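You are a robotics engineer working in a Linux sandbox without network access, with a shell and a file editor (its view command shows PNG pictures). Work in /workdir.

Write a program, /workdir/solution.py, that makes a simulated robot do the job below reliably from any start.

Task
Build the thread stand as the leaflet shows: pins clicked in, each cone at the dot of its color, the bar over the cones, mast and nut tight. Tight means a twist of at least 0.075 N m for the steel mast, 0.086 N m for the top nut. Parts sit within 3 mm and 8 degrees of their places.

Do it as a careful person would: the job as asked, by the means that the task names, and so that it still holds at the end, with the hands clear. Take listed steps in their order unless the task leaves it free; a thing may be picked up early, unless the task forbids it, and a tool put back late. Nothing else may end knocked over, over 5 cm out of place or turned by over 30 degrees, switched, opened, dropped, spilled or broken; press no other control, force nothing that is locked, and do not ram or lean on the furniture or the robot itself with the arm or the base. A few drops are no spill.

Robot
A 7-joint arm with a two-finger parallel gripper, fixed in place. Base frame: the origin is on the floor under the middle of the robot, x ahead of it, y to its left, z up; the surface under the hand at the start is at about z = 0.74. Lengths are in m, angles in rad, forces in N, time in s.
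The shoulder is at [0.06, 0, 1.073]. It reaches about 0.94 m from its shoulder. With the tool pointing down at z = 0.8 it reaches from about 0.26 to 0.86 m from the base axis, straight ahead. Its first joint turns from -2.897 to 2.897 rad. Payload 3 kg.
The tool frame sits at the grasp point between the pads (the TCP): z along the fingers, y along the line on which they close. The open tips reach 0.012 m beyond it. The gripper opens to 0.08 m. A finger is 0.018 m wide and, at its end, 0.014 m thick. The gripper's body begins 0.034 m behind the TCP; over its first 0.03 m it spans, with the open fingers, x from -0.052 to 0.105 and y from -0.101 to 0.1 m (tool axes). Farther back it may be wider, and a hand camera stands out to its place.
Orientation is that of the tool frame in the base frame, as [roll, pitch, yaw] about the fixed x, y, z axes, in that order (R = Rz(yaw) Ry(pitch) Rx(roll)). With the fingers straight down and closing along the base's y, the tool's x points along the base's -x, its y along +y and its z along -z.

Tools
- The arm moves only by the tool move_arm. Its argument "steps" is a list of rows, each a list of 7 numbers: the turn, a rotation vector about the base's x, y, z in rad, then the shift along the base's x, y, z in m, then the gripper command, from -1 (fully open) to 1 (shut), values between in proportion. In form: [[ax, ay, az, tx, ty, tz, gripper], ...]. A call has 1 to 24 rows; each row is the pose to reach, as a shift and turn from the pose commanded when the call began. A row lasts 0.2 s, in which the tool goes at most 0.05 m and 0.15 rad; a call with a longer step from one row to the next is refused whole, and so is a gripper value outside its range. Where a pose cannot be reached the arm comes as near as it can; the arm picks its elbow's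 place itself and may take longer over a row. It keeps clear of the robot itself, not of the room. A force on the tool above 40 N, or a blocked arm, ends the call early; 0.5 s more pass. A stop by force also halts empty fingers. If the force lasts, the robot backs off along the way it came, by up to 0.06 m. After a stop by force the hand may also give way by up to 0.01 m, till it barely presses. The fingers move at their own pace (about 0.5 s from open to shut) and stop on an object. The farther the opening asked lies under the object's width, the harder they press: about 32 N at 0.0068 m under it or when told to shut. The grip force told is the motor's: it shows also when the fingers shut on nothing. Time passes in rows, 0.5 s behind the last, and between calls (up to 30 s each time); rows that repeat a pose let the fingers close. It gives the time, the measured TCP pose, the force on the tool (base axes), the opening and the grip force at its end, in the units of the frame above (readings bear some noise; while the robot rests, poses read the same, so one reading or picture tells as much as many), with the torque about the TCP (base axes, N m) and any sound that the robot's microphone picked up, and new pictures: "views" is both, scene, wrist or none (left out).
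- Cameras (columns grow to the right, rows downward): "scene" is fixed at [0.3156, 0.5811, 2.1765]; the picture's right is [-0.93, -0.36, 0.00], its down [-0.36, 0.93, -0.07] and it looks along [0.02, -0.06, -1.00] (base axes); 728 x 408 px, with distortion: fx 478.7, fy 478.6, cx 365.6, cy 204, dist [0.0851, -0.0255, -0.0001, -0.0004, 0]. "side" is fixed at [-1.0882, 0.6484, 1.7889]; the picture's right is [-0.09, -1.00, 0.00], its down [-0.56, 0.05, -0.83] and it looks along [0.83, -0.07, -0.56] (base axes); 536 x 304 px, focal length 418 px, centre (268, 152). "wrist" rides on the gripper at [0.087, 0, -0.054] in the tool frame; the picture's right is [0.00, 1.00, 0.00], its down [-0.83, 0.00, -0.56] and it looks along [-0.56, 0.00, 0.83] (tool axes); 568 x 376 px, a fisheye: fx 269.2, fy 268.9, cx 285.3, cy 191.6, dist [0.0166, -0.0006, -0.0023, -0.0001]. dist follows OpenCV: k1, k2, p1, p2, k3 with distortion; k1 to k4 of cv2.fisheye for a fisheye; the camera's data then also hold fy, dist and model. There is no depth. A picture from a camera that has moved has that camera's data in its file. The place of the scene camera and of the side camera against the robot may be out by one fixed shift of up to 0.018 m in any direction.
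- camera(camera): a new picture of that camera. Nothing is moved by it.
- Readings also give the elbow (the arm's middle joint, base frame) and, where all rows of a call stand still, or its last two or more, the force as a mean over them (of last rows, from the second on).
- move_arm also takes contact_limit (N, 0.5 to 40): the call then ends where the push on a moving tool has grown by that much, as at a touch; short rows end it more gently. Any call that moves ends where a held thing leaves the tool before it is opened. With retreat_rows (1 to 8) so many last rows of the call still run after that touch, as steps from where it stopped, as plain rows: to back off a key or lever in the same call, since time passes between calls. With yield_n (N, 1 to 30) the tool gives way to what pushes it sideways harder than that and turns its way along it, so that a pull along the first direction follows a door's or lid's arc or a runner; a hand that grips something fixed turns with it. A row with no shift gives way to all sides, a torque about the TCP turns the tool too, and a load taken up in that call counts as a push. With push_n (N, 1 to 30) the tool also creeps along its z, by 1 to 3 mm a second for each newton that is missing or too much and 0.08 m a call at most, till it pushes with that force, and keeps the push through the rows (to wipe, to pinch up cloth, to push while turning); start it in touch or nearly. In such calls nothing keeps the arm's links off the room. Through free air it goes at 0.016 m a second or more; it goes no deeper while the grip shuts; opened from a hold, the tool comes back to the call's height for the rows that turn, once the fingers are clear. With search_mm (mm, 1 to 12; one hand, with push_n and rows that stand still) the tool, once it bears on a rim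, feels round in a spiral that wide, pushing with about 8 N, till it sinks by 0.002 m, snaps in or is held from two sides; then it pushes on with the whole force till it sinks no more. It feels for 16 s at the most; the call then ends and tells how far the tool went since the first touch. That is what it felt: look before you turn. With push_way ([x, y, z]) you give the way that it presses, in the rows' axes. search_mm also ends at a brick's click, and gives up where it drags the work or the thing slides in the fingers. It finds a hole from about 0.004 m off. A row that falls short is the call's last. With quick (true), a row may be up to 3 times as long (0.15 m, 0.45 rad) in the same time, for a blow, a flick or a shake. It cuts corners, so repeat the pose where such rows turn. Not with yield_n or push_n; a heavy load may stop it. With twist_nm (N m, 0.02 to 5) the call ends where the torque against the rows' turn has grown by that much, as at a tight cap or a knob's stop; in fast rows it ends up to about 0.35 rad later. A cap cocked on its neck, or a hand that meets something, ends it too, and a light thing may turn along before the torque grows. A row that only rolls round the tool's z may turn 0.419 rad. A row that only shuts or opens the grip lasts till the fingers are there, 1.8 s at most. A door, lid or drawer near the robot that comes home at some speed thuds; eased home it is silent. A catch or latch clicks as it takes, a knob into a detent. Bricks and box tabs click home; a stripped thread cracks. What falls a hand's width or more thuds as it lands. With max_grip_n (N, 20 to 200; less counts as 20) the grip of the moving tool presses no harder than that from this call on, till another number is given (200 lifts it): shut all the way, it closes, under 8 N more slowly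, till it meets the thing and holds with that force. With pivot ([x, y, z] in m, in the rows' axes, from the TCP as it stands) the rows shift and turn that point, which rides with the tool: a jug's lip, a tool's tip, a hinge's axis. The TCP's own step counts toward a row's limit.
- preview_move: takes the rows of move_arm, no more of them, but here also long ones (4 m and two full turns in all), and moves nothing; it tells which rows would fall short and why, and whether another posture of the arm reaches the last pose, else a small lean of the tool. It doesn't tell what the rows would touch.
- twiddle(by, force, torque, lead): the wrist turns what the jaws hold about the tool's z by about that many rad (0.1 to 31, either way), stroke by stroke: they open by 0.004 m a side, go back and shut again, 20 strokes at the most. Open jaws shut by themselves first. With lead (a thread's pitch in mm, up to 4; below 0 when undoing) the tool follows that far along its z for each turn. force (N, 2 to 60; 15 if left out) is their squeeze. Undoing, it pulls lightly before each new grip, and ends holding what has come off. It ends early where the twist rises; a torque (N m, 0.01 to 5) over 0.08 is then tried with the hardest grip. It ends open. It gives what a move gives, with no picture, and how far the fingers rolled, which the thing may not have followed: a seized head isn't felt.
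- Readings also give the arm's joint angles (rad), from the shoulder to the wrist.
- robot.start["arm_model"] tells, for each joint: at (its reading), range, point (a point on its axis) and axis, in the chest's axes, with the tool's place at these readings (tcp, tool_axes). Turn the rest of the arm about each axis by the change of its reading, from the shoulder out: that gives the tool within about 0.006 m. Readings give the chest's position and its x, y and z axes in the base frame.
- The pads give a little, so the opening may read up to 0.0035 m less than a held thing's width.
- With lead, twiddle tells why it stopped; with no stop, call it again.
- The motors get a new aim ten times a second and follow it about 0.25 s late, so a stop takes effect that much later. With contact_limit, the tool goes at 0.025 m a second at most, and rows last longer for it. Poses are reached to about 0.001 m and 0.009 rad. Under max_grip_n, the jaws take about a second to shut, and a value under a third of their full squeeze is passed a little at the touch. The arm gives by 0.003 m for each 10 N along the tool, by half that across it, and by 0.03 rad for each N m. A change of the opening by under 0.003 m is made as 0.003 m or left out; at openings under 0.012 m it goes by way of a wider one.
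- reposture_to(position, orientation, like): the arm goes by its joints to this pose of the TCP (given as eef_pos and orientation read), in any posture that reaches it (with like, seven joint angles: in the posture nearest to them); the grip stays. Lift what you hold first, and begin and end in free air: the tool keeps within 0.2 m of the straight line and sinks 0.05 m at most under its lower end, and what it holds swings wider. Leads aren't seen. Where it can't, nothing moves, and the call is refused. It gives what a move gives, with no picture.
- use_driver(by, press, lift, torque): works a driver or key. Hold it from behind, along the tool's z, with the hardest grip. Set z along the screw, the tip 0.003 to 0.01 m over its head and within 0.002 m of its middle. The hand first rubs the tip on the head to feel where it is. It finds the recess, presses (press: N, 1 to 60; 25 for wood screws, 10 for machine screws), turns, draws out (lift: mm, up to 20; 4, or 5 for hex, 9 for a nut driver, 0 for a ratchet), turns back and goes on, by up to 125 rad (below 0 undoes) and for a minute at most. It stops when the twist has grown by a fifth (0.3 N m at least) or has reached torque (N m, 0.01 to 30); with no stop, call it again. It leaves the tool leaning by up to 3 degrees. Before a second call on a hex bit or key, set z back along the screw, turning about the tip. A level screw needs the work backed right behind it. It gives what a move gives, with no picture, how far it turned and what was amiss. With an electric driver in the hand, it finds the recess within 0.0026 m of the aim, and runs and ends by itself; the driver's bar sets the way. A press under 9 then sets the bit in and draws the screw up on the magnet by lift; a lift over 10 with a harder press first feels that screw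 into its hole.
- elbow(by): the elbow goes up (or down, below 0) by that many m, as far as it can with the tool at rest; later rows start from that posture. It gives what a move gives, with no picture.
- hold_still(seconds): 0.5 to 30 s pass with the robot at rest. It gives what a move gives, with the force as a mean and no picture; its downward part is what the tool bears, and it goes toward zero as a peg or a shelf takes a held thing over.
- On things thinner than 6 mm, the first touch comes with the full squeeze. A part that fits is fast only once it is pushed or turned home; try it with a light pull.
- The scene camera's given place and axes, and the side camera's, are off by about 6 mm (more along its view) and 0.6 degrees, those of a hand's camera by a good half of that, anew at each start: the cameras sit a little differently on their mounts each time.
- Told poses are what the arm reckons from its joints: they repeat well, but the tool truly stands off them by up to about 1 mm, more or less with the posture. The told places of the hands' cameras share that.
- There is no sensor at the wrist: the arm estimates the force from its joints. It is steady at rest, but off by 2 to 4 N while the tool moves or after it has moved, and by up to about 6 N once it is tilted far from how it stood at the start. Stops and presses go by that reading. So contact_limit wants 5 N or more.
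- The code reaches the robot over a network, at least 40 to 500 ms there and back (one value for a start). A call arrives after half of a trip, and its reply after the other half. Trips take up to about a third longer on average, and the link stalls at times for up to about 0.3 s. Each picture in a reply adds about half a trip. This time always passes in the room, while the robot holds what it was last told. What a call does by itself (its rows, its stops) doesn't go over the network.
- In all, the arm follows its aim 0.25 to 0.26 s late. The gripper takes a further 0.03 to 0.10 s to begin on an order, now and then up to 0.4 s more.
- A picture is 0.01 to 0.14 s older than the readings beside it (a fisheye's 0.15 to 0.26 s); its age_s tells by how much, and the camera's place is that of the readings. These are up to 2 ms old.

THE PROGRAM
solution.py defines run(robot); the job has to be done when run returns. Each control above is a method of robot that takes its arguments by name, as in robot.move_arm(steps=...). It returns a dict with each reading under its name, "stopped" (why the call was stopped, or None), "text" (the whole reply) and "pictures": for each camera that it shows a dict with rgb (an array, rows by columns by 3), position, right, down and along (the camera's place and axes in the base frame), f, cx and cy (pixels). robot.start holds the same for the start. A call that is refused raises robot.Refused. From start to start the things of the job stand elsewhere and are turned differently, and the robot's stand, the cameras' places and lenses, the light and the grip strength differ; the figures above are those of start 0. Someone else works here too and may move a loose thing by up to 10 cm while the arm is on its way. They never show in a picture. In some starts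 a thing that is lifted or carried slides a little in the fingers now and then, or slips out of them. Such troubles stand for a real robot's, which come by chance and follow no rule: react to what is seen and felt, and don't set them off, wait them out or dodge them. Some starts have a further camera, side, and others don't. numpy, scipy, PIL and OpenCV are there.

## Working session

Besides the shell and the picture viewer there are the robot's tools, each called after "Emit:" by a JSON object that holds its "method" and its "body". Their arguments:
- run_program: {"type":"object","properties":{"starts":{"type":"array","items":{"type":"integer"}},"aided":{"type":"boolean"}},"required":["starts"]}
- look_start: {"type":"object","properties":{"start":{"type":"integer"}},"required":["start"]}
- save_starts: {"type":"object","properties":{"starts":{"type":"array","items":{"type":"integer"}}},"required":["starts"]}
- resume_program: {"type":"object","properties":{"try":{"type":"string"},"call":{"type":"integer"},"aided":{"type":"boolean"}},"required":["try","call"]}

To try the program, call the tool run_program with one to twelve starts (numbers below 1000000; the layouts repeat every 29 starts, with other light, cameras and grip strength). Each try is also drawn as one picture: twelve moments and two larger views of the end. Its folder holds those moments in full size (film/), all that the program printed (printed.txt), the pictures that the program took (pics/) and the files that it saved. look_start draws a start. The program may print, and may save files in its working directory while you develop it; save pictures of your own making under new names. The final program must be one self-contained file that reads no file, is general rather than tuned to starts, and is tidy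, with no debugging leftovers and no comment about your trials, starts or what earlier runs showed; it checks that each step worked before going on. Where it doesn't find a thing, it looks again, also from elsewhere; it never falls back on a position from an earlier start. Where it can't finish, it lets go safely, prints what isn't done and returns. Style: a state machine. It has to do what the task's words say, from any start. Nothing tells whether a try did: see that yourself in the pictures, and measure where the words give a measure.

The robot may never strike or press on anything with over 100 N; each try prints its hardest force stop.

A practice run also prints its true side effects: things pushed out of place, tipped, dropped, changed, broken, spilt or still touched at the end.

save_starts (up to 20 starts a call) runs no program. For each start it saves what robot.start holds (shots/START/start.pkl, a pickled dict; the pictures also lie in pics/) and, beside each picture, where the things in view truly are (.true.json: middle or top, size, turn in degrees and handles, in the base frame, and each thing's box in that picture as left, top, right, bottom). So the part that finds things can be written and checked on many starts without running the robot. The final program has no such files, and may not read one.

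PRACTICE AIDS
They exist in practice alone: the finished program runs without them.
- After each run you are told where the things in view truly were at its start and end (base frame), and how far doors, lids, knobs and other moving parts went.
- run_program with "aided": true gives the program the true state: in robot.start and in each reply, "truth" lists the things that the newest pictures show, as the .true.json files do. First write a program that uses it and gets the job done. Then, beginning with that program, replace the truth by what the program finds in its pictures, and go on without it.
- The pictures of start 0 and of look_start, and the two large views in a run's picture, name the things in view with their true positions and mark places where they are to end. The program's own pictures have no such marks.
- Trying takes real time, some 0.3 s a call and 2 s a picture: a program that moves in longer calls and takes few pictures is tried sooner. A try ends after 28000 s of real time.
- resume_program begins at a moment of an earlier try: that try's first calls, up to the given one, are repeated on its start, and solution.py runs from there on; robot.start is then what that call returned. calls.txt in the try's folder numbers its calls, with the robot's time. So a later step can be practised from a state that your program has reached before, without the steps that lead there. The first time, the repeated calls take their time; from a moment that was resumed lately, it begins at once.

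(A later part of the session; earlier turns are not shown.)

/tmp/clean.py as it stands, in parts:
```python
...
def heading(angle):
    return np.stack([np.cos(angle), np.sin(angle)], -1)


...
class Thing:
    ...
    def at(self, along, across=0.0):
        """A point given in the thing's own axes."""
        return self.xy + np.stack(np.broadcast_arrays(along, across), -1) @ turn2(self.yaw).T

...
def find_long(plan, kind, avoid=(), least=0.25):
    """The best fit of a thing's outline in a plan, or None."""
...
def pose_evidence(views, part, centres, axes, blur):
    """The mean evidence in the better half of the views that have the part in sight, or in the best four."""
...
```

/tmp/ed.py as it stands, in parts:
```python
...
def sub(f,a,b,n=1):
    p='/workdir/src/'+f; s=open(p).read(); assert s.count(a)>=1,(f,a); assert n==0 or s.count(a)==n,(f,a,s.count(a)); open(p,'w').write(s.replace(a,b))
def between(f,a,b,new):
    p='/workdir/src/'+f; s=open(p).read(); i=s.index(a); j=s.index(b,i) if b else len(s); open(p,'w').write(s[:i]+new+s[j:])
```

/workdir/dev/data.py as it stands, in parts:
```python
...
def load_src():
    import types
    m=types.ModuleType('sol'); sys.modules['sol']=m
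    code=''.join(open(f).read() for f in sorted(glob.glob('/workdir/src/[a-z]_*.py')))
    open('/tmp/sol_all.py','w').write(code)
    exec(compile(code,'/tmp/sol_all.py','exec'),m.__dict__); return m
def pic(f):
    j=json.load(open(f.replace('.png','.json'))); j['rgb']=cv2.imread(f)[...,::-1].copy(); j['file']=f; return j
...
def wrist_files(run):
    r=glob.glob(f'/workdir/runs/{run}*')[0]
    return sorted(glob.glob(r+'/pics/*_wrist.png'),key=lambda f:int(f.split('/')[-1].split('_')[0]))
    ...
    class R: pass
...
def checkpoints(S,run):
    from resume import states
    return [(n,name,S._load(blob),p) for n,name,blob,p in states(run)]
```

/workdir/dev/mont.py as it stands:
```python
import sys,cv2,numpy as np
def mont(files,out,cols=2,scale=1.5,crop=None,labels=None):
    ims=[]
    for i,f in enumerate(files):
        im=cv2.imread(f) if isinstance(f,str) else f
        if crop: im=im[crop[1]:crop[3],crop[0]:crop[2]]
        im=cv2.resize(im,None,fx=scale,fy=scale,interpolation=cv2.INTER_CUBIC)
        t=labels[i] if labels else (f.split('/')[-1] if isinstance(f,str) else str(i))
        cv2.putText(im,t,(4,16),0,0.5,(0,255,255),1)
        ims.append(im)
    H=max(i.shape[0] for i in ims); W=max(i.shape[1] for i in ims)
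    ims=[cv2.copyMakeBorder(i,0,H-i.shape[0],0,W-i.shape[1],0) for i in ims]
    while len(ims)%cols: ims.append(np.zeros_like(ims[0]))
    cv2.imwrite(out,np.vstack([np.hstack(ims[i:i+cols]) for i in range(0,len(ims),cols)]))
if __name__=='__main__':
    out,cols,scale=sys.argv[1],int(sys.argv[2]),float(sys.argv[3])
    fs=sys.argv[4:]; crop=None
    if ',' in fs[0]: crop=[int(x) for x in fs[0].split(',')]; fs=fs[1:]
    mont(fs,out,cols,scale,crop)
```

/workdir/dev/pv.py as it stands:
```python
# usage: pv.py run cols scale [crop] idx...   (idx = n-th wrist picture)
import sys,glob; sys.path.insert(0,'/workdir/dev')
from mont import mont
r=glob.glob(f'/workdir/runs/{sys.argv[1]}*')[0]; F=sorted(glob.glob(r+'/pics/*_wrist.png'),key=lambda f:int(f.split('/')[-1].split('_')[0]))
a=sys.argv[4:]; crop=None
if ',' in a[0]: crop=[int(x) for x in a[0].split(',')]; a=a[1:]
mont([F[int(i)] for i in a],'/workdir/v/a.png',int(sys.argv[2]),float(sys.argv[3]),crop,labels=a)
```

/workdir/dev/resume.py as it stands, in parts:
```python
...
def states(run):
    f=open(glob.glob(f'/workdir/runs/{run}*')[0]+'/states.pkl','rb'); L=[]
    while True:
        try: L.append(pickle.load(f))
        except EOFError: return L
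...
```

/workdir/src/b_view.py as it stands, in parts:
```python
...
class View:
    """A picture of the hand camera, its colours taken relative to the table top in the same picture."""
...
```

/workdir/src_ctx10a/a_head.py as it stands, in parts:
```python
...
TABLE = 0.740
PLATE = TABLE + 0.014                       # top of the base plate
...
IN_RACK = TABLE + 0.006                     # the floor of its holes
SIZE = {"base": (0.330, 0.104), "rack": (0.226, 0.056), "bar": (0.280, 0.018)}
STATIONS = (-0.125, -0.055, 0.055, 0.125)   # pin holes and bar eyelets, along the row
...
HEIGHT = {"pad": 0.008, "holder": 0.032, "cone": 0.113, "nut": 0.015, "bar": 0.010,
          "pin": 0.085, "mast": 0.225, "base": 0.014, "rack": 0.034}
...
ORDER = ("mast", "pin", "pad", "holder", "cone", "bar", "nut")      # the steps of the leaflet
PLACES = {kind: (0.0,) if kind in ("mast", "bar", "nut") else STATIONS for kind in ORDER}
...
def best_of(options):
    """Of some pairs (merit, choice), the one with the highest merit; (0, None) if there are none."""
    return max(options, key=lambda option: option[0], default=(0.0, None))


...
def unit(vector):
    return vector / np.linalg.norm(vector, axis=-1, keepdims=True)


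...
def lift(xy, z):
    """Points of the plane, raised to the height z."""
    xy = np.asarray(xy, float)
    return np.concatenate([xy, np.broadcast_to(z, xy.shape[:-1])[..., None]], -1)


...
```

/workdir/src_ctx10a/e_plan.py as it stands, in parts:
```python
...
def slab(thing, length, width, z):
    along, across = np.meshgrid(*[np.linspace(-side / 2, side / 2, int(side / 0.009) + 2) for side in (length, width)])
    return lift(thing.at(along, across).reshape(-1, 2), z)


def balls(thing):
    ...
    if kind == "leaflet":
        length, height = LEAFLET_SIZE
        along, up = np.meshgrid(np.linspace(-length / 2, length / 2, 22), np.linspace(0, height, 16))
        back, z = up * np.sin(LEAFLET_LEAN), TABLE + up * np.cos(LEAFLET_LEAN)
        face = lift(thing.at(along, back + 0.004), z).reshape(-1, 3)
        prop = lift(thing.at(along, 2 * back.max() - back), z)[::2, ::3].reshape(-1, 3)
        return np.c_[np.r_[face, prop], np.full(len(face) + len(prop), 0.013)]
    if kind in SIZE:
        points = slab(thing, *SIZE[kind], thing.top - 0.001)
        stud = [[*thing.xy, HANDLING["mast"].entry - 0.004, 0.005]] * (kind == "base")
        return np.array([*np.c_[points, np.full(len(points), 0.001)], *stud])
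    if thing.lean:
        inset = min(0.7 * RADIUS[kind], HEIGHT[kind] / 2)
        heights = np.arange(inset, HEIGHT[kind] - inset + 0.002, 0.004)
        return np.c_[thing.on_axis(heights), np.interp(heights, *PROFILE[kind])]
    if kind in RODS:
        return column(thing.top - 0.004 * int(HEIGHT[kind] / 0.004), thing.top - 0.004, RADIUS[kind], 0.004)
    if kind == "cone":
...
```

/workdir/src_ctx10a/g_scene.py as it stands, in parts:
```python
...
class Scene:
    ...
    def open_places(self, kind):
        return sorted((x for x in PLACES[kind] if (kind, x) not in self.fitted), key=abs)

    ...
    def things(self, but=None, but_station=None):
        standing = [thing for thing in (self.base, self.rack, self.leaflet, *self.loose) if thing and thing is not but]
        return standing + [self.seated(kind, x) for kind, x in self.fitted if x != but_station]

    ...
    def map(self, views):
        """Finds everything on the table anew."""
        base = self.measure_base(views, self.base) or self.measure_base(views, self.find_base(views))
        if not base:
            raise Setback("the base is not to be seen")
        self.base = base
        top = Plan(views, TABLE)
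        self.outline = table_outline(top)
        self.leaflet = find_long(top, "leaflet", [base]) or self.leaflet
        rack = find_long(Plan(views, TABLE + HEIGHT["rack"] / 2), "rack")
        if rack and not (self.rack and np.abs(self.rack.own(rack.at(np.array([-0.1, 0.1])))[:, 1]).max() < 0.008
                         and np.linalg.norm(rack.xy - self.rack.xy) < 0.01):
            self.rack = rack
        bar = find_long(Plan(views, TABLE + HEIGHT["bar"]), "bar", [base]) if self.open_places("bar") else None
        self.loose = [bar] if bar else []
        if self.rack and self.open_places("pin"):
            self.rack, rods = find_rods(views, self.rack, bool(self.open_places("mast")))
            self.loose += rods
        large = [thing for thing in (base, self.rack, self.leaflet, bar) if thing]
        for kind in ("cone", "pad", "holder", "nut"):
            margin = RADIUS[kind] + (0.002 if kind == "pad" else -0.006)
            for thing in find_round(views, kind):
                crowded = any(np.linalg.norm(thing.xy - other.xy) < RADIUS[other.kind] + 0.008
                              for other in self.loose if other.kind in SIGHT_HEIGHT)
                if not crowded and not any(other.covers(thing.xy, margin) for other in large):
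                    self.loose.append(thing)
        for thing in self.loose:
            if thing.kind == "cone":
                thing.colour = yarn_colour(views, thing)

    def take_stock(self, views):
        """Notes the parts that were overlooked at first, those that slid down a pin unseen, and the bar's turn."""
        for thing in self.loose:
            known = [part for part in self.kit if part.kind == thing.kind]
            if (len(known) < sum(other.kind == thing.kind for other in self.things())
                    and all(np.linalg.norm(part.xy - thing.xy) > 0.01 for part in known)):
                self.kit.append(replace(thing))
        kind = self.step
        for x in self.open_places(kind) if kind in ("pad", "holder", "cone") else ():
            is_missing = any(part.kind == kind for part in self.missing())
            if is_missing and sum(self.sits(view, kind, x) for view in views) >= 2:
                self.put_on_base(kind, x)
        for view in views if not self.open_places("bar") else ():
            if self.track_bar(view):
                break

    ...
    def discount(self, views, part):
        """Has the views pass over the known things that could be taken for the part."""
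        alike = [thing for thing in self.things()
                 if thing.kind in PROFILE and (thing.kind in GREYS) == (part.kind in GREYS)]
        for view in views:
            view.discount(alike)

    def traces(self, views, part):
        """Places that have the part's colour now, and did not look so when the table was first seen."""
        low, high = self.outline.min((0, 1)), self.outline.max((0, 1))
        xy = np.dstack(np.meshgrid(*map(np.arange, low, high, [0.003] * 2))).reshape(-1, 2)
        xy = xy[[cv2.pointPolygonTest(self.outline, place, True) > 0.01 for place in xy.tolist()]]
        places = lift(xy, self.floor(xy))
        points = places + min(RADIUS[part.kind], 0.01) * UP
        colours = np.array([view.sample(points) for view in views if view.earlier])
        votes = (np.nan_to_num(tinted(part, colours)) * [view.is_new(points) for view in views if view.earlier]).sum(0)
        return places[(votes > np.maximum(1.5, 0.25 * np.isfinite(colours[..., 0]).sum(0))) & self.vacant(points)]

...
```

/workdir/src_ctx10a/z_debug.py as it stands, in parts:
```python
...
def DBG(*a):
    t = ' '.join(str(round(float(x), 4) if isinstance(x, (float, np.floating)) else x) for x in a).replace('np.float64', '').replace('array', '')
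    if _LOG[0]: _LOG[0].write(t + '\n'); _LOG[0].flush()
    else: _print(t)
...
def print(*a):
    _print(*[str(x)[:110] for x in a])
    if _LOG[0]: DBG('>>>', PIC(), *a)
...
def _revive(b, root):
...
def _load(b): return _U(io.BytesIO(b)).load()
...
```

View /workdir/v/a.png

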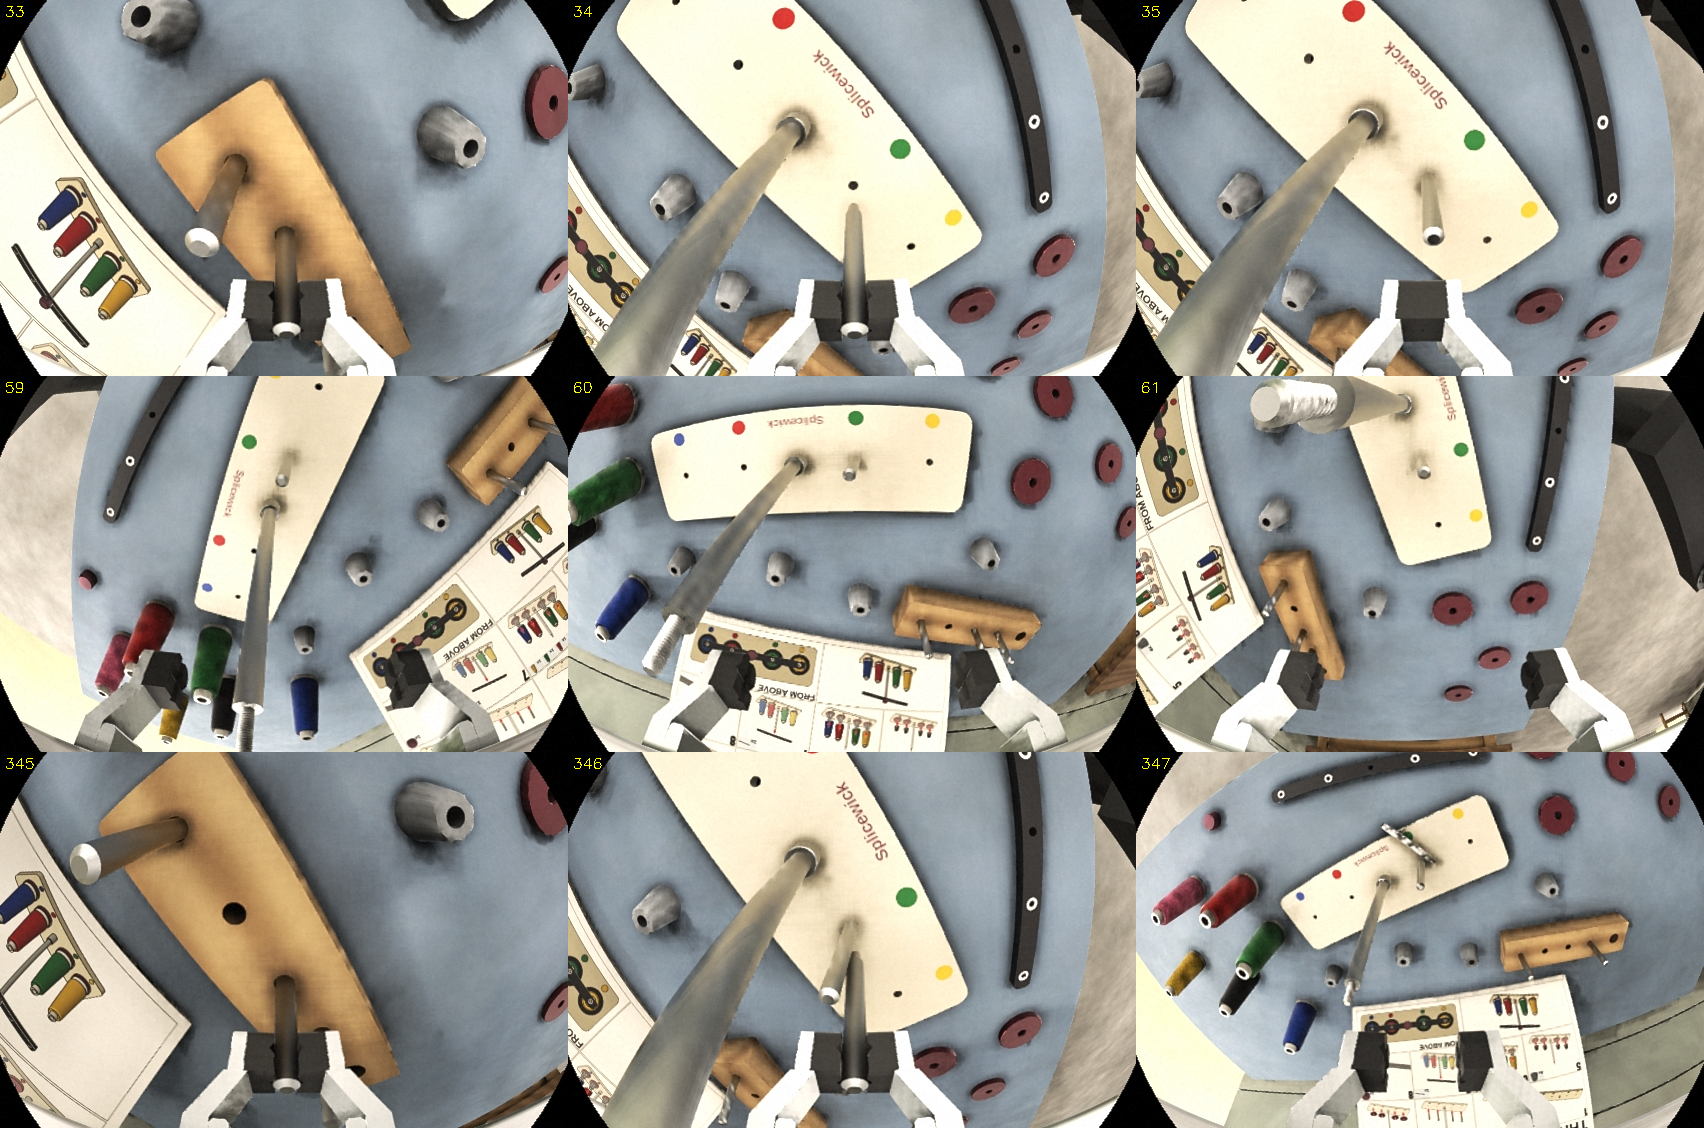

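```bash
cd /workdir && grep -v "unw\|  base \|  holder" runs/048_start216/debug.txt | cut -c1-150 | sed -n '/== nut/,$p' | head -40;  grep -v "unw\|  base \|  holder" runs/048_start216/debug.txt | cut -c1-220 | tail -12; grep -o "nut([^)]*)" runs/048_start216/debug.txt | head -1
```

```text
== nut 0.0 from [0.42 0.24] r 0.43 tilt -12/-12 lean 0 merit 0.70 rel 36 -> 28 
  seen [0.71 1.44]
  redness 0.5655 12
  there True c593/p168
  at [-0.02  0.27 -0.4 ] swivel 2
  grip 0.027 28.7 c599/p169
   !! 601 move_arm thud stopped in row 18: the held thing left the tool; the commanded pose is now the measured one
   !! 602 move_arm thud, thud None
>>> c602/p169 carry: the nut slipped out of the fingers
survey c628/p189 base(0.576,0.401,-44) rack(0.332,0.692,134) leaf(0.710,0.503,308) cone(0.726,0.050) cone(0.855,0.219)
  seek nut [((0.13), [0.583, 0.335, 0.771]), ((0.13), [0.583, 0.335, 0.771]), ((0.09), [0.585, 0.341, 0.767])]
>>> c631/p192 choose: no nut is to be seen
survey c656/p212 base(0.576,0.401,-44) rack(0.332,0.692,134) leaf(0.710,0.503,308) cone(0.726,0.049) cone(0.856,0.218)
  seek nut [((0.13), [0.583, 0.332, 0.768]), ((0.13), [0.583, 0.332, 0.768]), ((0.1), [0.589, 0.333, 0.767])]
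>>> c659/p215 choose: no nut is to be seen
survey c694/p244 base(0.576,0.401,-44) rack(0.332,0.692,134) leaf(0.714,0.499,308) cone(0.726,0.049) cone(0.856,0.218)
  seek nut [((0.15), [0.584, 0.334, 0.766]), ((0.15), [0.584, 0.334, 0.766]), ((0.1), [0.586, 0.336, 0.766])]
  refit 0.1378 ([0.5879, 0.3375, 0.7677], ([-40.22,  83.76]))
  close c705/p251
>>> c705/p251 choose: no nut is to be seen
survey c741/p281 base(0.576,0.401,-44) rack(0.332,0.692,134) leaf(0.711,0.504,308) cone(0.726,0.049) cone(0.856,0.219)
  seek nut [((0.13), [0.584, 0.334, 0.767]), ((0.13), [0.584, 0.334, 0.767]), ((0.11), [0.587, 0.334, 0.767])]
>>> c745/p284 choose: no nut is to be seen
survey c782/p315 base(0.576,0.401,-44) rack(0.332,0.692,134) leaf(0.711,0.504,308) cone(0.726,0.049) cone(0.855,0.218)
  seek nut [((0.14), [0.584, 0.336, 0.772]), ((0.14), [0.583, 0.336, 0.773]), ((0.1), [0.585, 0.339, 0.765])]
>>> c786/p318 choose: no nut is to be seen
survey c821/p347 base(0.576,0.401,-44) rack(0.332,0.692,134) leaf(0.710,0.503,308) cone(0.726,0.049) cone(0.856,0.218)
  seek nut [((0.13), [0.582, 0.332, 0.769]), ((0.13), [0.582, 0.332, 0.769]), ((0.11), [0.588, 0.334, 0.768])]
>>> c825/p350 choose: no nut is to be seen
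survey c861/p380 base(0.576,0.401,-44) rack(0.332,0.692,134) leaf(0.714,0.499,308) cone(0.726,0.049) cone(0.856,0.218)
  seek nut [((0.15), [0.583, 0.335, 0.766]), ((0.15), [0.583, 0.335, 0.766])]
  refit 0.1484 ([0.5863, 0.338, 0.7653], ([166.81,  96.09]))
  close c872/p387
>>> c872/p387 choose: no nut is to be seen
survey c909/p418 base(0.576,0.401,-44) rack(0.332,0.692,134) leaf(0.711,0.504,308) cone(0.726,0.049) cone(0.855,0.218)
  seek nut [((0.12), [0.586, 0.337, 0.766]), ((0.12), [0.586, 0.337, 0.766])]
>>> c913/p421 choose: no nut is to be seen
survey c948/p450 base(0.576,0.401,-44) rack(0.332,0.692,134) leaf(0.714,0.499,308) cone(0.726,0.049) cone(0.855,0.218) hold(0.891,0.241)
  seek nut [((0.17), [0.584, 0.335, 0.771]), ((0.16), [0.584, 0.335, 0.771]), ((0.09), [0.581, 0.336, 0.766])]
  refit 0.1484 ([0.5863, 0.3383, 0.7668], ([167.47,  97.89]))
  close c1123/p577
  refit 0.321 ([0.4425, 0.4764, 0.7677], ([144.04, 101.86]))
  close c1129/p581
  refit 0.3254 ([0.6512, 0.2718, 0.7676], ([-63.01,  55.19]))
  close c1135/p585
  seek nut [((0.13), [0.583, 0.332, 0.768]), ((0.13), [0.583, 0.332, 0.768]), ((0.11), [0.588, 0.338, 0.764])]
  aligned c1152/p589 skew -0.1
== holder None from [0.65 0.28] r 0.65 tilt -45/-45 lean 55 merit -0.79 rel -129 -> -120 [0.69 0.19]
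  touch [ -0.29   0.27 -12.53] [1.0, -0.3, 1.4] None
  press [ -0.19   0.27 -14.13] [0.2, 0.1, 1.1]
  dragged [ -0.53   0.19 -14.33] None [-0.3, 0.4, 1.0] c1162/p592
>>> c1167/p592 Not done: 1 x nut
nut(0.422,0.242)
```

View /workdir/runs/048_start216/film.png

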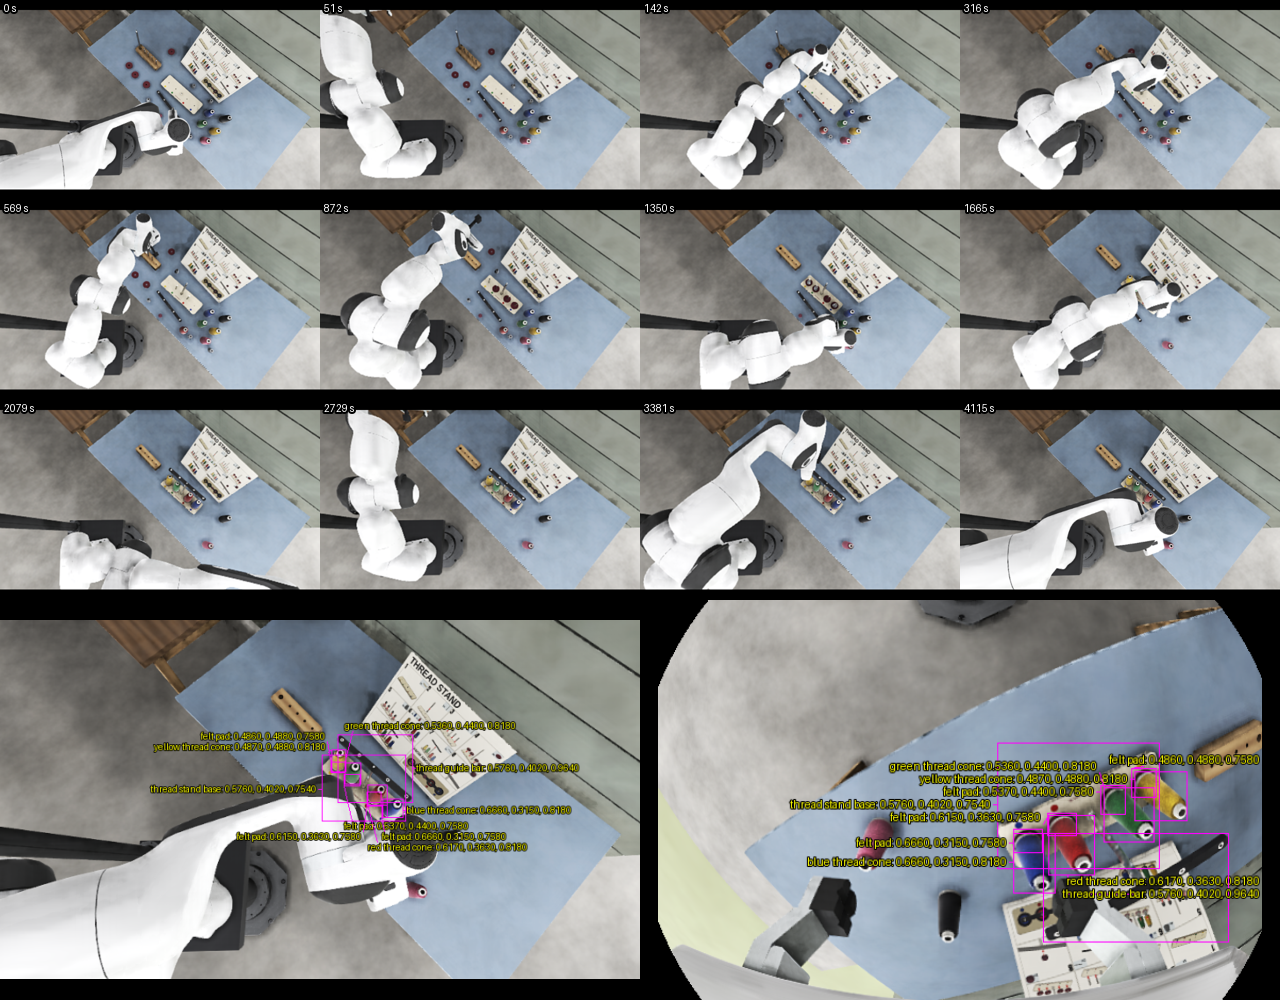

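```bash
cd /workdir && for r in 215 216; do grep -B6 "force on the tool passed" runs/048_start$r/debug.txt | grep -v "  sits\|  holder\|survey" | cut -c1-330; echo; done
```

```text
   ** unwind [ 0.78 -0.1   0.14  2.25  0.02  1.   -0.75]
   ** unwound [ 0.93  0.12 -0.01  1.71  0.    1.31 -0.  ]
  seek holder [((0.41), [0.327, 0.388, 0.766]), ((0.39), [0.58, 0.537, 0.761]), ((0.36), [0.582, 0.539, 0.762])]
  refit 0.312 ([0.3261, 0.3896, 0.7706], ([  4.06, 138.08]))
  close c1668/p876
   !! 1671 move_arm None stopped in row 5: the force on the tool passed its limit at 40 N (the readings are from after the stop); the commanded pose is now the measured one
>>> c1671/p877 seek: stopped on the way (stopped in row 5: the force on the tool passed its limit at 40 N (the readings are from after the stop); the commanded pose is now the measured one)
--
  seek holder [((0.41), [0.325, 0.39, 0.767]), ((0.37), [0.582, 0.539, 0.762]), ((0.35), [0.508, 0.663, 0.758])]
   ** unwind [ 1.97 -0.07 -1.08  2.39 -0.08  0.79  1.16]
   ** unwound [ 0.92  0.12 -0.04  1.72  0.01  1.31 -0.01]
  refit 0.2532 ([0.3236, 0.3892, 0.7675], ([  8.62, 104.65]))
  close c1722/p915
   !! 1725 move_arm None stopped in row 8: the force on the tool passed its limit at 40 N (the readings are from after the stop); the commanded pose is now the measured one
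>>> c1725/p916 seek: stopped on the way (stopped in row 8: the force on the tool passed its limit at 40 N (the readings are from after the stop); the commanded pose is now the measured one)
--
   ** unwound [ 0.82  0.12 -0.08  1.71  0.01  1.31 -0.  ]
  seek cone [((0.47), [0.545, 0.582, 0.762]), ((0.35), [0.542, 0.564, 0.778]), ((0.33), [0.542, 0.585, 0.763])]
  refit 0.389 ([0.5444, 0.5807, 0.7642], ([-46.36,  95.63]))
  close c1773/p955
== cone None from [0.51 0.62] r 0.76 tilt -45/49 lean 94 merit 0.40 rel -101 -> -176 [0.59 0.25]
   !! 1777 move_arm None stopped in row 3: the force on the tool passed its limit at 40 N (the readings are from after the stop); the commanded pose is now the measured one
>>> c1777/p956 pick: stopped on the way (stopped in row 3: the force on the tool passed its limit at 40 N (the readings are from after the stop); the commanded pose is now the measured one)
--
  seek holder [((0.39), [0.325, 0.389, 0.768]), ((0.38), [0.519, 0.674, 0.755]), ((0.37), [0.329, 0.391, 0.765])]
  refit 0.2691 ([0.3231, 0.3894, 0.7666], ([ 7.83, 99.82]))
  close c1827/p996
  refit 0.2563 ([0.514, 0.6789, 0.754], ([119.13,  93.71]))
  close c1836/p1000
   !! 1838 move_arm None stopped in row 21: the force on the tool passed its limit at 40 N (the readings are from after the stop); the commanded pose is now the measured one
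>>> c1838/p1000 seek: stopped on the way (stopped in row 21: the force on the tool passed its limit at 40 N (the readings are from after the stop); the commanded pose is now the measured one)

   ** unwind [ 1.15  0.57 -0.06  2.05 -1.42  0.68 -0.78]
   ** unwound [ 1.    0.12 -0.01  1.71  0.    1.31  0.  ]
  seek holder [((0.31), [0.504, 0.418, 0.77]), ((0.31), [0.457, 0.467, 0.769]), ((0.3), [0.447, 0.469, 0.769])]
  refit 0.2927 ([0.5027, 0.4169, 0.7683], ([33.44, 88.21]))
  close c1075/p540
   !! 1082 move_arm None stopped in row 18: the force on the tool passed its limit at 54 N (the readings are from after the stop); the commanded pose is now the measured one
>>> c1082/p544 seek: stopped on the way (stopped in row 18: the force on the tool passed its limit at 54 N (the readings are from after the stop); the commanded pose is now the measured one)
```

```bash
cd /workdir && cat > /tmp/t3.py <<'EOF'
import sys; sys.path.insert(0,'/workdir/dev')
from data import *
S=load_src()
def tool(p):
    A=np.array([p['right'],p['down'],p['along']]); R=A.T@S.CAMERA_AXES
    pos=np.array(p['position'])-R@S.CAMERA_AT
    x,y,_=R.T; yaw=np.arctan2(-y[0],y[1])
    return pos,np.degrees(yaw).round(),np.degrees(np.arctan2(-x[2],-x[:2]@S.heading(yaw))).round()
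for run,idx in (('048_start215',[876,877,915,916,955,956,1000]),('048_start216',[540,541,542,543,544])):
    F=wrist_files(run)
    for i in idx: print(run,i,*tool(pic(F[i])))
EOF
python3 /tmp/t3.py; python3 dev/pv.py 048_start215 3 1.0 877 916 955 956 1000 999; cp v/a.png v/b.png;  python3 dev/pv.py 048_start216 3 1.0 542 543 544
```

```text
048_start215 876 [0.29 0.37 0.95] -154.0 0.0
048_start215 877 [0.62 0.52 0.86] -23.0 0.0
048_start215 915 [0.28 0.37 0.85] -154.0 0.0
048_start215 916 [0.63 0.52 0.86] -23.0 0.0
048_start215 955 [0.51 0.56 0.86] -157.0 -0.0
048_start215 956 [0.57 0.56 0.84] -47.0 -44.0
048_start215 1000 [0.48 0.65 0.84] -156.0 0.0
048_start216 540 [0.46 0.41 0.97] -166.0 0.0
048_start216 541 [0.5  0.45 1.  ] -17.0 1.0
048_start216 542 [0.48 0.5  1.  ] 51.0 0.0
048_start216 543 [0.43 0.5  0.96] 126.0 0.0
048_start216 544 [0.42 0.46 0.9 ] -160.0 -5.0
```

View /workdir/v/b.png

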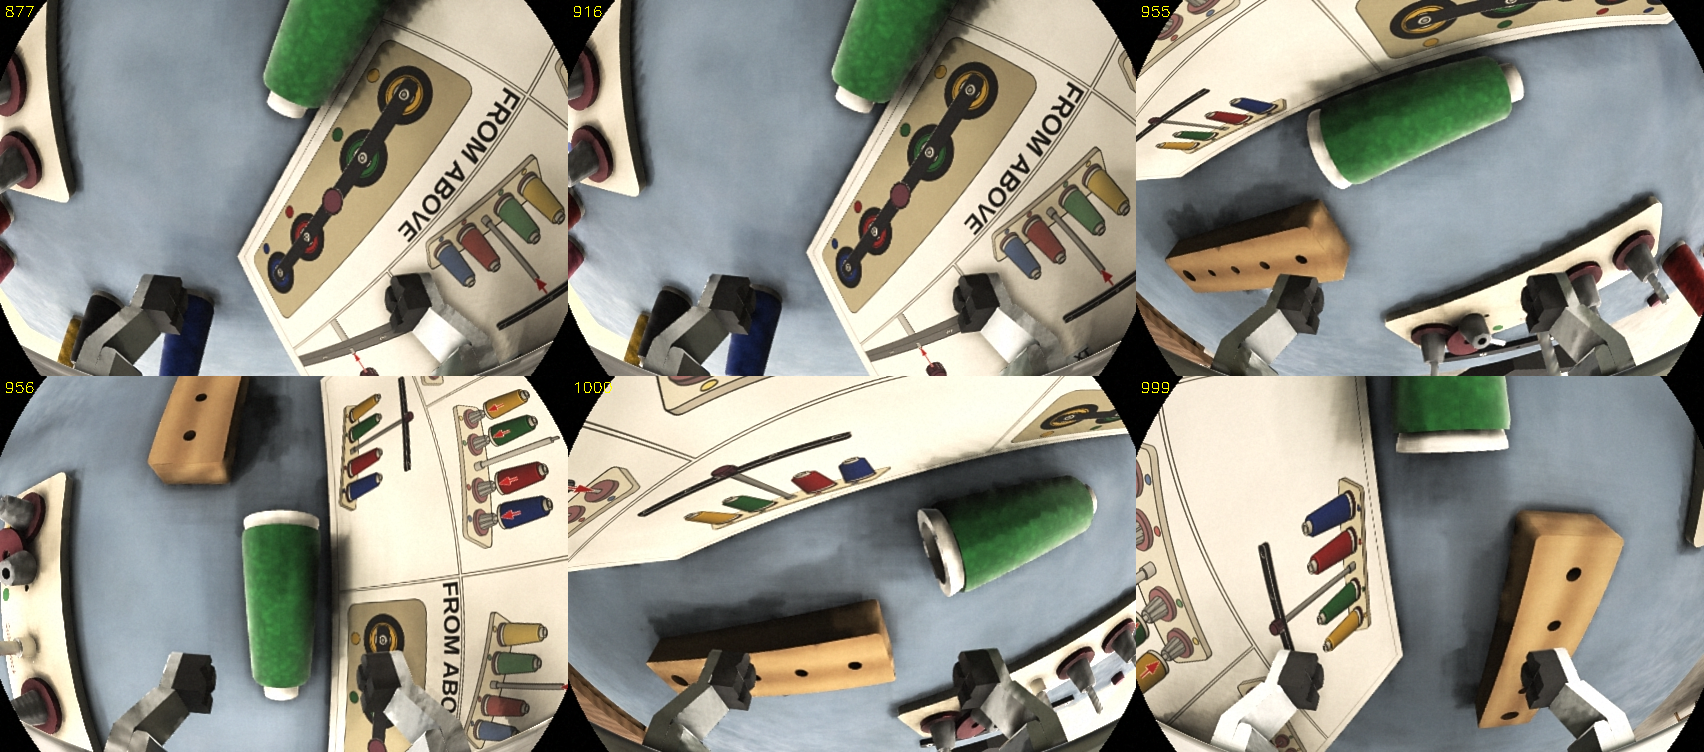

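```bash
cd /workdir && grep "^survey" runs/048_start215/debug.txt | sed -E 's/^survey (\S+) .*(leaf\([^)]*\)).*/\1 \2/' | tail -9; echo; for r in runs/04[58]_start*; do echo -n "$r "; grep "^survey" $r/debug.txt | grep -o "leaf([^)]*)" | sort | uniq -c | tr -s ' \n' ' '; echo; done | cut -c1-260; grep "^survey" runs/048_start215/debug.txt | sed -n 4,6p | grep -o "hold([^)]*)" | tr '\n' ' '
```

```text
c1216/p675 leaf(0.547,0.606,310)
c1384/p734 leaf(0.546,0.607,310)
c1494/p787 leaf(0.548,0.606,310)
c1580/p827 leaf(0.547,0.607,310)
c1661/p872 leaf(0.898,-0.158,226)
c1712/p911 leaf(0.898,-0.161,226)
c1767/p951 leaf(0.895,-0.161,226)
c1820/p992 leaf(0.898,-0.161,226)
c1879/p1034 leaf(0.578,0.623,314)

runs/045_start104  1 leaf(0.599,0.580,318) 1 leaf(0.600,0.579,318) 
runs/045_start106  1 leaf(0.608,0.635,312) 
runs/045_start110  1 leaf(0.692,0.481,308) 1 leaf(0.696,0.477,310) 
runs/045_start112  1 leaf(0.720,0.605,310) 
runs/045_start114  1 leaf(0.735,0.560,312) 1 leaf(0.735,0.564,312) 2 leaf(0.736,0.560,312) 
runs/045_start115  1 leaf(0.249,0.785) 1 leaf(0.250,0.784) 1 leaf(0.253,0.784) 
runs/045_start116  1 leaf(0.390,0.632,322) 
runs/045_start118  2 leaf(0.745,0.464,314) 1 leaf(0.746,0.463,314) 
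runs/045_start125  2 leaf(0.722,0.475,310) 1 leaf(0.722,0.478,310) 
runs/045_start127  1 leaf(0.760,0.487,304) 1 leaf(0.761,0.483,304) 
runs/048_start204  1 leaf(0.713,0.487,320) 1 leaf(0.713,0.488,320) 
runs/048_start206  2 leaf(0.481,0.629,324) 
runs/048_start207  1 leaf(0.591,0.622,322) 1 leaf(0.592,0.622,322) 
runs/048_start208  1 leaf(0.535,0.613,310) 1 leaf(0.536,0.614,310) 
runs/048_start209  1 leaf(0.779,0.496,312) 1 leaf(0.783,0.495,312) 
runs/048_start210  2 leaf(0.817,0.299,318) 1 leaf(0.818,0.298,318) 
runs/048_start211  1 leaf(0.735,0.433,312) 
runs/048_start213  1 leaf(0.606,0.711,316) 1 leaf(0.607,0.713,316) 1 leaf(0.608,0.711,316) 
runs/048_start215  1 leaf(0.546,0.606,310) 2 leaf(0.546,0.607,310) 6 leaf(0.547,0.606,310) 5 leaf(0.547,0.607,310) 1 leaf(0.547,0.610,310) 1 leaf(0.548,0.606,310) 1 leaf(0.550,0.606,310) 1 leaf(0.550,0.607,310) 1 leaf(0.578,0.623,314) 1 leaf(0.895,-0.161,226) 
runs/048_start216  4 leaf(0.710,0.503,308) 2 leaf(0.710,0.504,308) 4 leaf(0.711,0.504,308) 4 leaf(0.714,0.499,308) 
hold(0.509,0.472) hold(0.299,0.597) hold(0.613,0.383) hold(0.459,0.565) hold(0.254,0.222) hold(0.612,0.384) hold(0.509,0.472) hold(0.459,0.565) hold(0.299,0.598) hold(0.509,0.472) hold(0.613,0.383) hold(0.299,0.598) hold(0.459,0.565) 
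```

View /workdir/v/a.png

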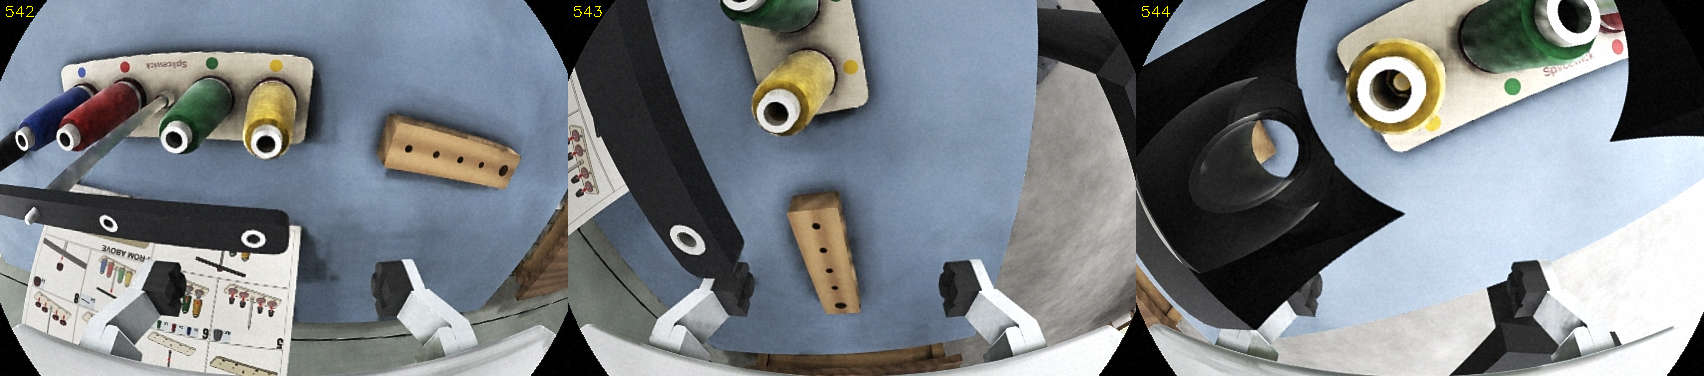

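```bash
cd /workdir && cat > /tmp/e5.py <<'EOF'
import sys; sys.path.insert(0,'/workdir/dev')
from ed import *
# bar curtain
sub('e_plan.py','''        points = slab(thing, *SIZE[kind], thing.top - 0.001)
''','''        # The hand comes from above, so all that is under the raised bar is barred as well.
        points = np.concatenate([slab(thing, *SIZE[kind], z) for z in np.arange(thing.top - 0.001, TABLE, -0.04)])
''')
# leaflet, kit
sub('g_scene.py','self.leaflet = find_long(top, "leaflet", [base]) or self.leaflet','self.leaflet = self.leaflet or find_long(top, "leaflet", [base])')
sub('g_scene.py','''            known = [part for part in self.kit if part.kind == thing.kind]
            if (len(known) < sum(other.kind == thing.kind for other in self.things())
                    and all(np.linalg.norm(part.xy - thing.xy) > 0.01 for part in known)):
''','''            known = [part for part in self.kit if part.kind == thing.kind]
            count = sum(other.kind == "cone" for other in self.things()) if thing.kind == "cone" else None
            if (len(known) < (count or len(PLACES[thing.kind]))
                    and all(np.linalg.norm(part.xy - thing.xy) > 0.01 for part in known)):
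''')
between('g_scene.py','        for thing in self.loose:\n            known =','        kind = self.step\n','''        counts = {kind: len(PLACES[kind]) for kind in ORDER}
        counts["cone"] = sum(thing.kind == "cone" for thing in self.things())       # there are spare ones
        for thing in self.loose:
            known = [part for part in self.kit if part.kind == thing.kind]
            if len(known) < counts[thing.kind] and all(np.linalg.norm(part.xy - thing.xy) > 0.01 for part in known):
                self.kit.append(replace(thing))
''')
sub('g_scene.py','''    def traces(self, views, part):''','''    def stuck_pin(self, views, part):
        """The missing pin, if it stands in one of the open holes; there it leans until it is clicked in."""
        steps = np.arange(-0.135, 0.14, 0.01)
        axes = unit(lift(np.dstack(np.meshgrid(steps, steps)).reshape(-1, 2), 1.0))
        self.discount(views, part)
        options = []
        for x in self.open_places("pin"):
            centres = lift(self.base.at(x), IN_HOLE) + HEIGHT["pin"] / 2 * axes
            evidence = pose_evidence(views, part, centres, axes, 0.001)
            axis = unit(np.maximum(evidence - 0.9 * evidence.max(), 1e-9) @ axes)
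            options.append((evidence.max(), Thing("pin", self.base.at(x), np.arctan2(axis[1], axis[0]), IN_HOLE,
                                                  lean=max(np.arccos(axis[2]), 0.001), origin=part)))
        DBG('  stuck', [(round(e, 2), np.degrees([t.yaw, t.lean]).round(1).tolist()) for e, t in options])
        evidence, pin = best_of(options)
        return pin if evidence > 0.3 else None

    def traces(self, views, part):''')
sub('a_head.py','''SIZE = {"base"''','''IN_HOLE = PLATE - 0.005                     # where a pin bears in the base before it clicks in
SIZE = {"base"''')
EOF
python3 /tmp/e5.py; cat dev/reseek.py
```

```text
# usage: reseek.py RUN [n...] : redo each SEEK of a run offline (survey views, then first four close views); overlay in v/a.png
import sys,time,re; sys.path.insert(0,'/workdir/dev')
from crops import *
S=load_src(); rows=[]
for spec in sys.argv[1:]:
    run,*which=spec.split(':'); C=checkpoints(S,run); F=wrist_files(run); k=-1
    for i,c in enumerate(C[:-1]):
        if c[1]!='SEEK' or not c[2].scene.missing(): continue
        k+=1
        if which and str(k) not in which: continue
        B=c[2]; S._revive(B,getattr(B,'root',glob.glob(f'/workdir/runs/{run}*')[0])); sc=B.scene; a=C[i-1][3]+1
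        V=[S.View(pic(f),sc.mount,sc.table,0.08) for f in F[a:c[3]+1]]
        for v in V:
            e=min((e for _,e in B.tour),key=lambda e:np.linalg.norm(e.position-v.position)+np.abs(e.axes-v.axes).sum())
            if np.linalg.norm(e.position-v.position)<0.01 and V.index(v)<len(B.tour)+2: v.earlier=e
        part=sc.missing()[0]; print(run,c[0]); G=sc.seek(V,part)
        W=[S.View(pic(f),sc.mount,sc.table,0.08) for f in F[c[3]+1:C[i+1][3]+1]]
        for g in G:
            w=[v for v in W if np.linalg.norm(v.position[:2]-g.middle[:2])<0.09]
            if len(w)<3: print('   no close views of',g.middle.round(3).tolist()); continue
            e,p=sc.refit(w,g)
            if p:
                half=int(np.clip(S.HEIGHT[p.kind]*1400,75,150)); half=75 if half<110 else 150
                rows.append(crops(S,w,p.middle,4,half,150//half,draw=lambda v:S.outline(p.kind,p.middle[None],p.axis[None],v.position)[0]))
if rows: cv2.imwrite('v/a.png',np.vstack(rows[:5]))
```

```bash
cd /workdir && cat > /tmp/t4.py <<'EOF'
import sys,time,re; sys.path.insert(0,'/workdir/dev')
from crops import *
S=load_src(); rows=[]
for run in ['048_start215','045_start127']:
    C=checkpoints(S,run); F=wrist_files(run)
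    for i,c in enumerate(C[:-1]):
        if c[1]!='SEEK' or not c[2].scene.open_places('pin'): continue
        B=c[2]; S._revive(B,f'/workdir/runs/{run}'); sc=B.scene; a=C[i-1][3]+1
        V=[S.View(pic(f),sc.mount,sc.table,0.08) for f in F[a:c[3]+1]]
        for v in V:
            e=min((e for _,e in B.tour),key=lambda e:np.linalg.norm(e.position-v.position)+np.abs(e.axes-v.axes).sum())
            if np.linalg.norm(e.position-v.position)<0.01 and V.index(v)<len(B.tour)+2: v.earlier=e
        part=[p for p in sc.kit if p.kind=='pin'][0]; print(run,c[0],len(V)); p=sc.stuck_pin(V,part)
for r in sorted(glob.glob('/workdir/runs/04[58]_*')):
    run=r.split('/')[-1]
    from resume import states
    n,name,blob,p=states(run)[1]; B=S._load(blob); S._revive(B,r); sc=B.scene
    V=[v for _,v in B.tour]; print(run,end=' '); sc.stuck_pin(V,[p for p in sc.kit if p.kind=='pin'][0])
EOF
python3 /tmp/t4.py
```

```text
048_start215 122 23
  stuck [((0.49), [-88.0, 5.8]), ((0.08), [-18.5, 4.9]), ((0.08), [91.5, 5.9]), ((0.07), [137.6, 5.8])]
048_start215 200 34
  stuck [((0.43), [-77.9, 5.4]), ((0.09), [176.2, 7.0]), ((0.09), [64.9, 5.4]), ((0.06), [177.8, 4.9])]
048_start215 273 35
  stuck [((0.54), [-84.4, 5.6]), ((0.23), [60.6, 4.0]), ((0.25), [-5.9, 2.6]), ((0.22), [-161.5, 2.8])]
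048_start215 339 36
  stuck [((0.49), [-21.7, 4.0]), ((0.07), [-178.6, 6.5]), ((0.09), [33.8, 5.3]), ((0.05), [136.9, 4.2])]
048_start215 443 34
  stuck [((0.55), [-17.3, 4.3]), ((0.22), [108.9, 1.4]), ((0.24), [51.7, 3.6]), ((0.22), [134.2, 6.4])]
048_start215 537 35
  stuck [((0.53), [-18.6, 4.3]), ((0.11), [-179.8, 7.0]), ((0.09), [-61.6, 2.8]), ((0.06), [138.3, 5.2])]
045_start127 123 19
  stuck [((0.08), [128.4, 7.2]), ((0.05), [-58.3, 2.7]), ((0.05), [148.3, 3.0])]
045_start104   stuck [((0.25), [24.1, 5.0]), ((0.26), [87.1, 4.2]), ((0.25), [72.2, 5.0]), ((0.23), [-25.8, 1.9])]
045_start106   stuck [((0.26), [-60.0, 2.0]), ((0.27), [-176.5, 3.4]), ((0.26), [-107.7, 3.7]), ((0.28), [-98.3, 4.9])]
045_start110   stuck [((0.27), [13.0, 5.3]), ((0.26), [126.2, 3.1]), ((0.25), [72.9, 4.7]), ((0.24), [-34.7, 5.6])]
045_start112   stuck [((0.27), [34.8, 5.0]), ((0.26), [122.5, 1.9]), ((0.27), [119.7, 3.7]), ((0.27), [-72.8, 5.0])]
045_start114   stuck [((0.27), [157.7, 2.0]), ((0.28), [-52.6, 3.0]), ((0.29), [-97.5, 5.9]), ((0.25), [146.4, 0.5])]
045_start115   stuck [((0.23), [-2.4, 3.8]), ((0.24), [144.9, 7.3]), ((0.23), [42.2, 3.8]), ((0.23), [133.2, 1.7])]
045_start116   stuck [((0.28), [-20.4, 3.2]), ((0.27), [-170.5, 1.5]), ((0.28), [-86.8, 0.2]), ((0.27), [-55.5, 4.1])]
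045_start118   stuck [((0.22), [-68.9, 2.3]), ((0.26), [-158.9, 3.1]), ((0.22), [117.3, 1.1]), ((0.24), [-68.5, 1.6])]
045_start125   stuck [((0.28), [-33.8, 3.1]), ((0.28), [151.2, 2.9]), ((0.27), [30.0, 3.4]), ((0.26), [-70.0, 4.3])]
045_start127   stuck [((0.28), [-87.2, 5.9]), ((0.27), [-160.0, 5.1]), ((0.27), [164.0, 1.2]), ((0.27), [5.3, 5.5])]
048_start204   stuck [((0.25), [10.8, 3.4]), ((0.25), [138.1, 3.2]), ((0.24), [-7.9, 2.2]), ((0.26), [-106.7, 4.6])]
048_start206   stuck [((0.26), [-40.3, 3.6]), ((0.26), [179.6, 3.5]), ((0.25), [66.1, 5.3]), ((0.24), [-145.4, 0.3])]
048_start207   stuck [((0.26), [34.2, 6.5]), ((0.26), [95.9, 2.3]), ((0.26), [99.2, 4.1]), ((0.25), [16.8, 5.4])]
048_start208   stuck [((0.29), [-57.6, 5.7]), ((0.26), [145.1, 2.3]), ((0.26), [128.9, 5.7]), ((0.27), [-24.1, 5.0])]
048_start209   stuck [((0.29), [-132.8, 0.7]), ((0.3), [163.7, 5.2]), ((0.28), [-63.7, 3.0]), ((0.29), [-156.0, 5.0])]
048_start210   stuck [((0.24), [-127.8, 3.4]), ((0.25), [110.9, 6.6]), ((0.24), [63.4, 3.0]), ((0.28), [-128.7, 8.9])]
048_start211   stuck [((0.27), [-175.0, 5.0]), ((0.27), [-45.6, 5.0]), ((0.24), [2.0, 3.9]), ((0.24), [-57.8, 1.5])]
048_start213   stuck [((0.26), [-110.8, 4.5]), ((0.26), [-162.8, 5.3]), ((0.24), [-109.3, 3.4]), ((0.25), [-113.8, 3.4])]
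048_start215   stuck [((0.29), [40.7, 8.0]), ((0.28), [169.2, 1.9]), ((0.28), [70.1, 2.9]), ((0.29), [17.7, 1.3])]
048_start216   stuck [((0.27), [-95.3, 4.1]), ((0.29), [-136.9, 3.8]), ((0.27), [-120.4, 3.0]), ((0.27), [-25.4, 5.4])]
```

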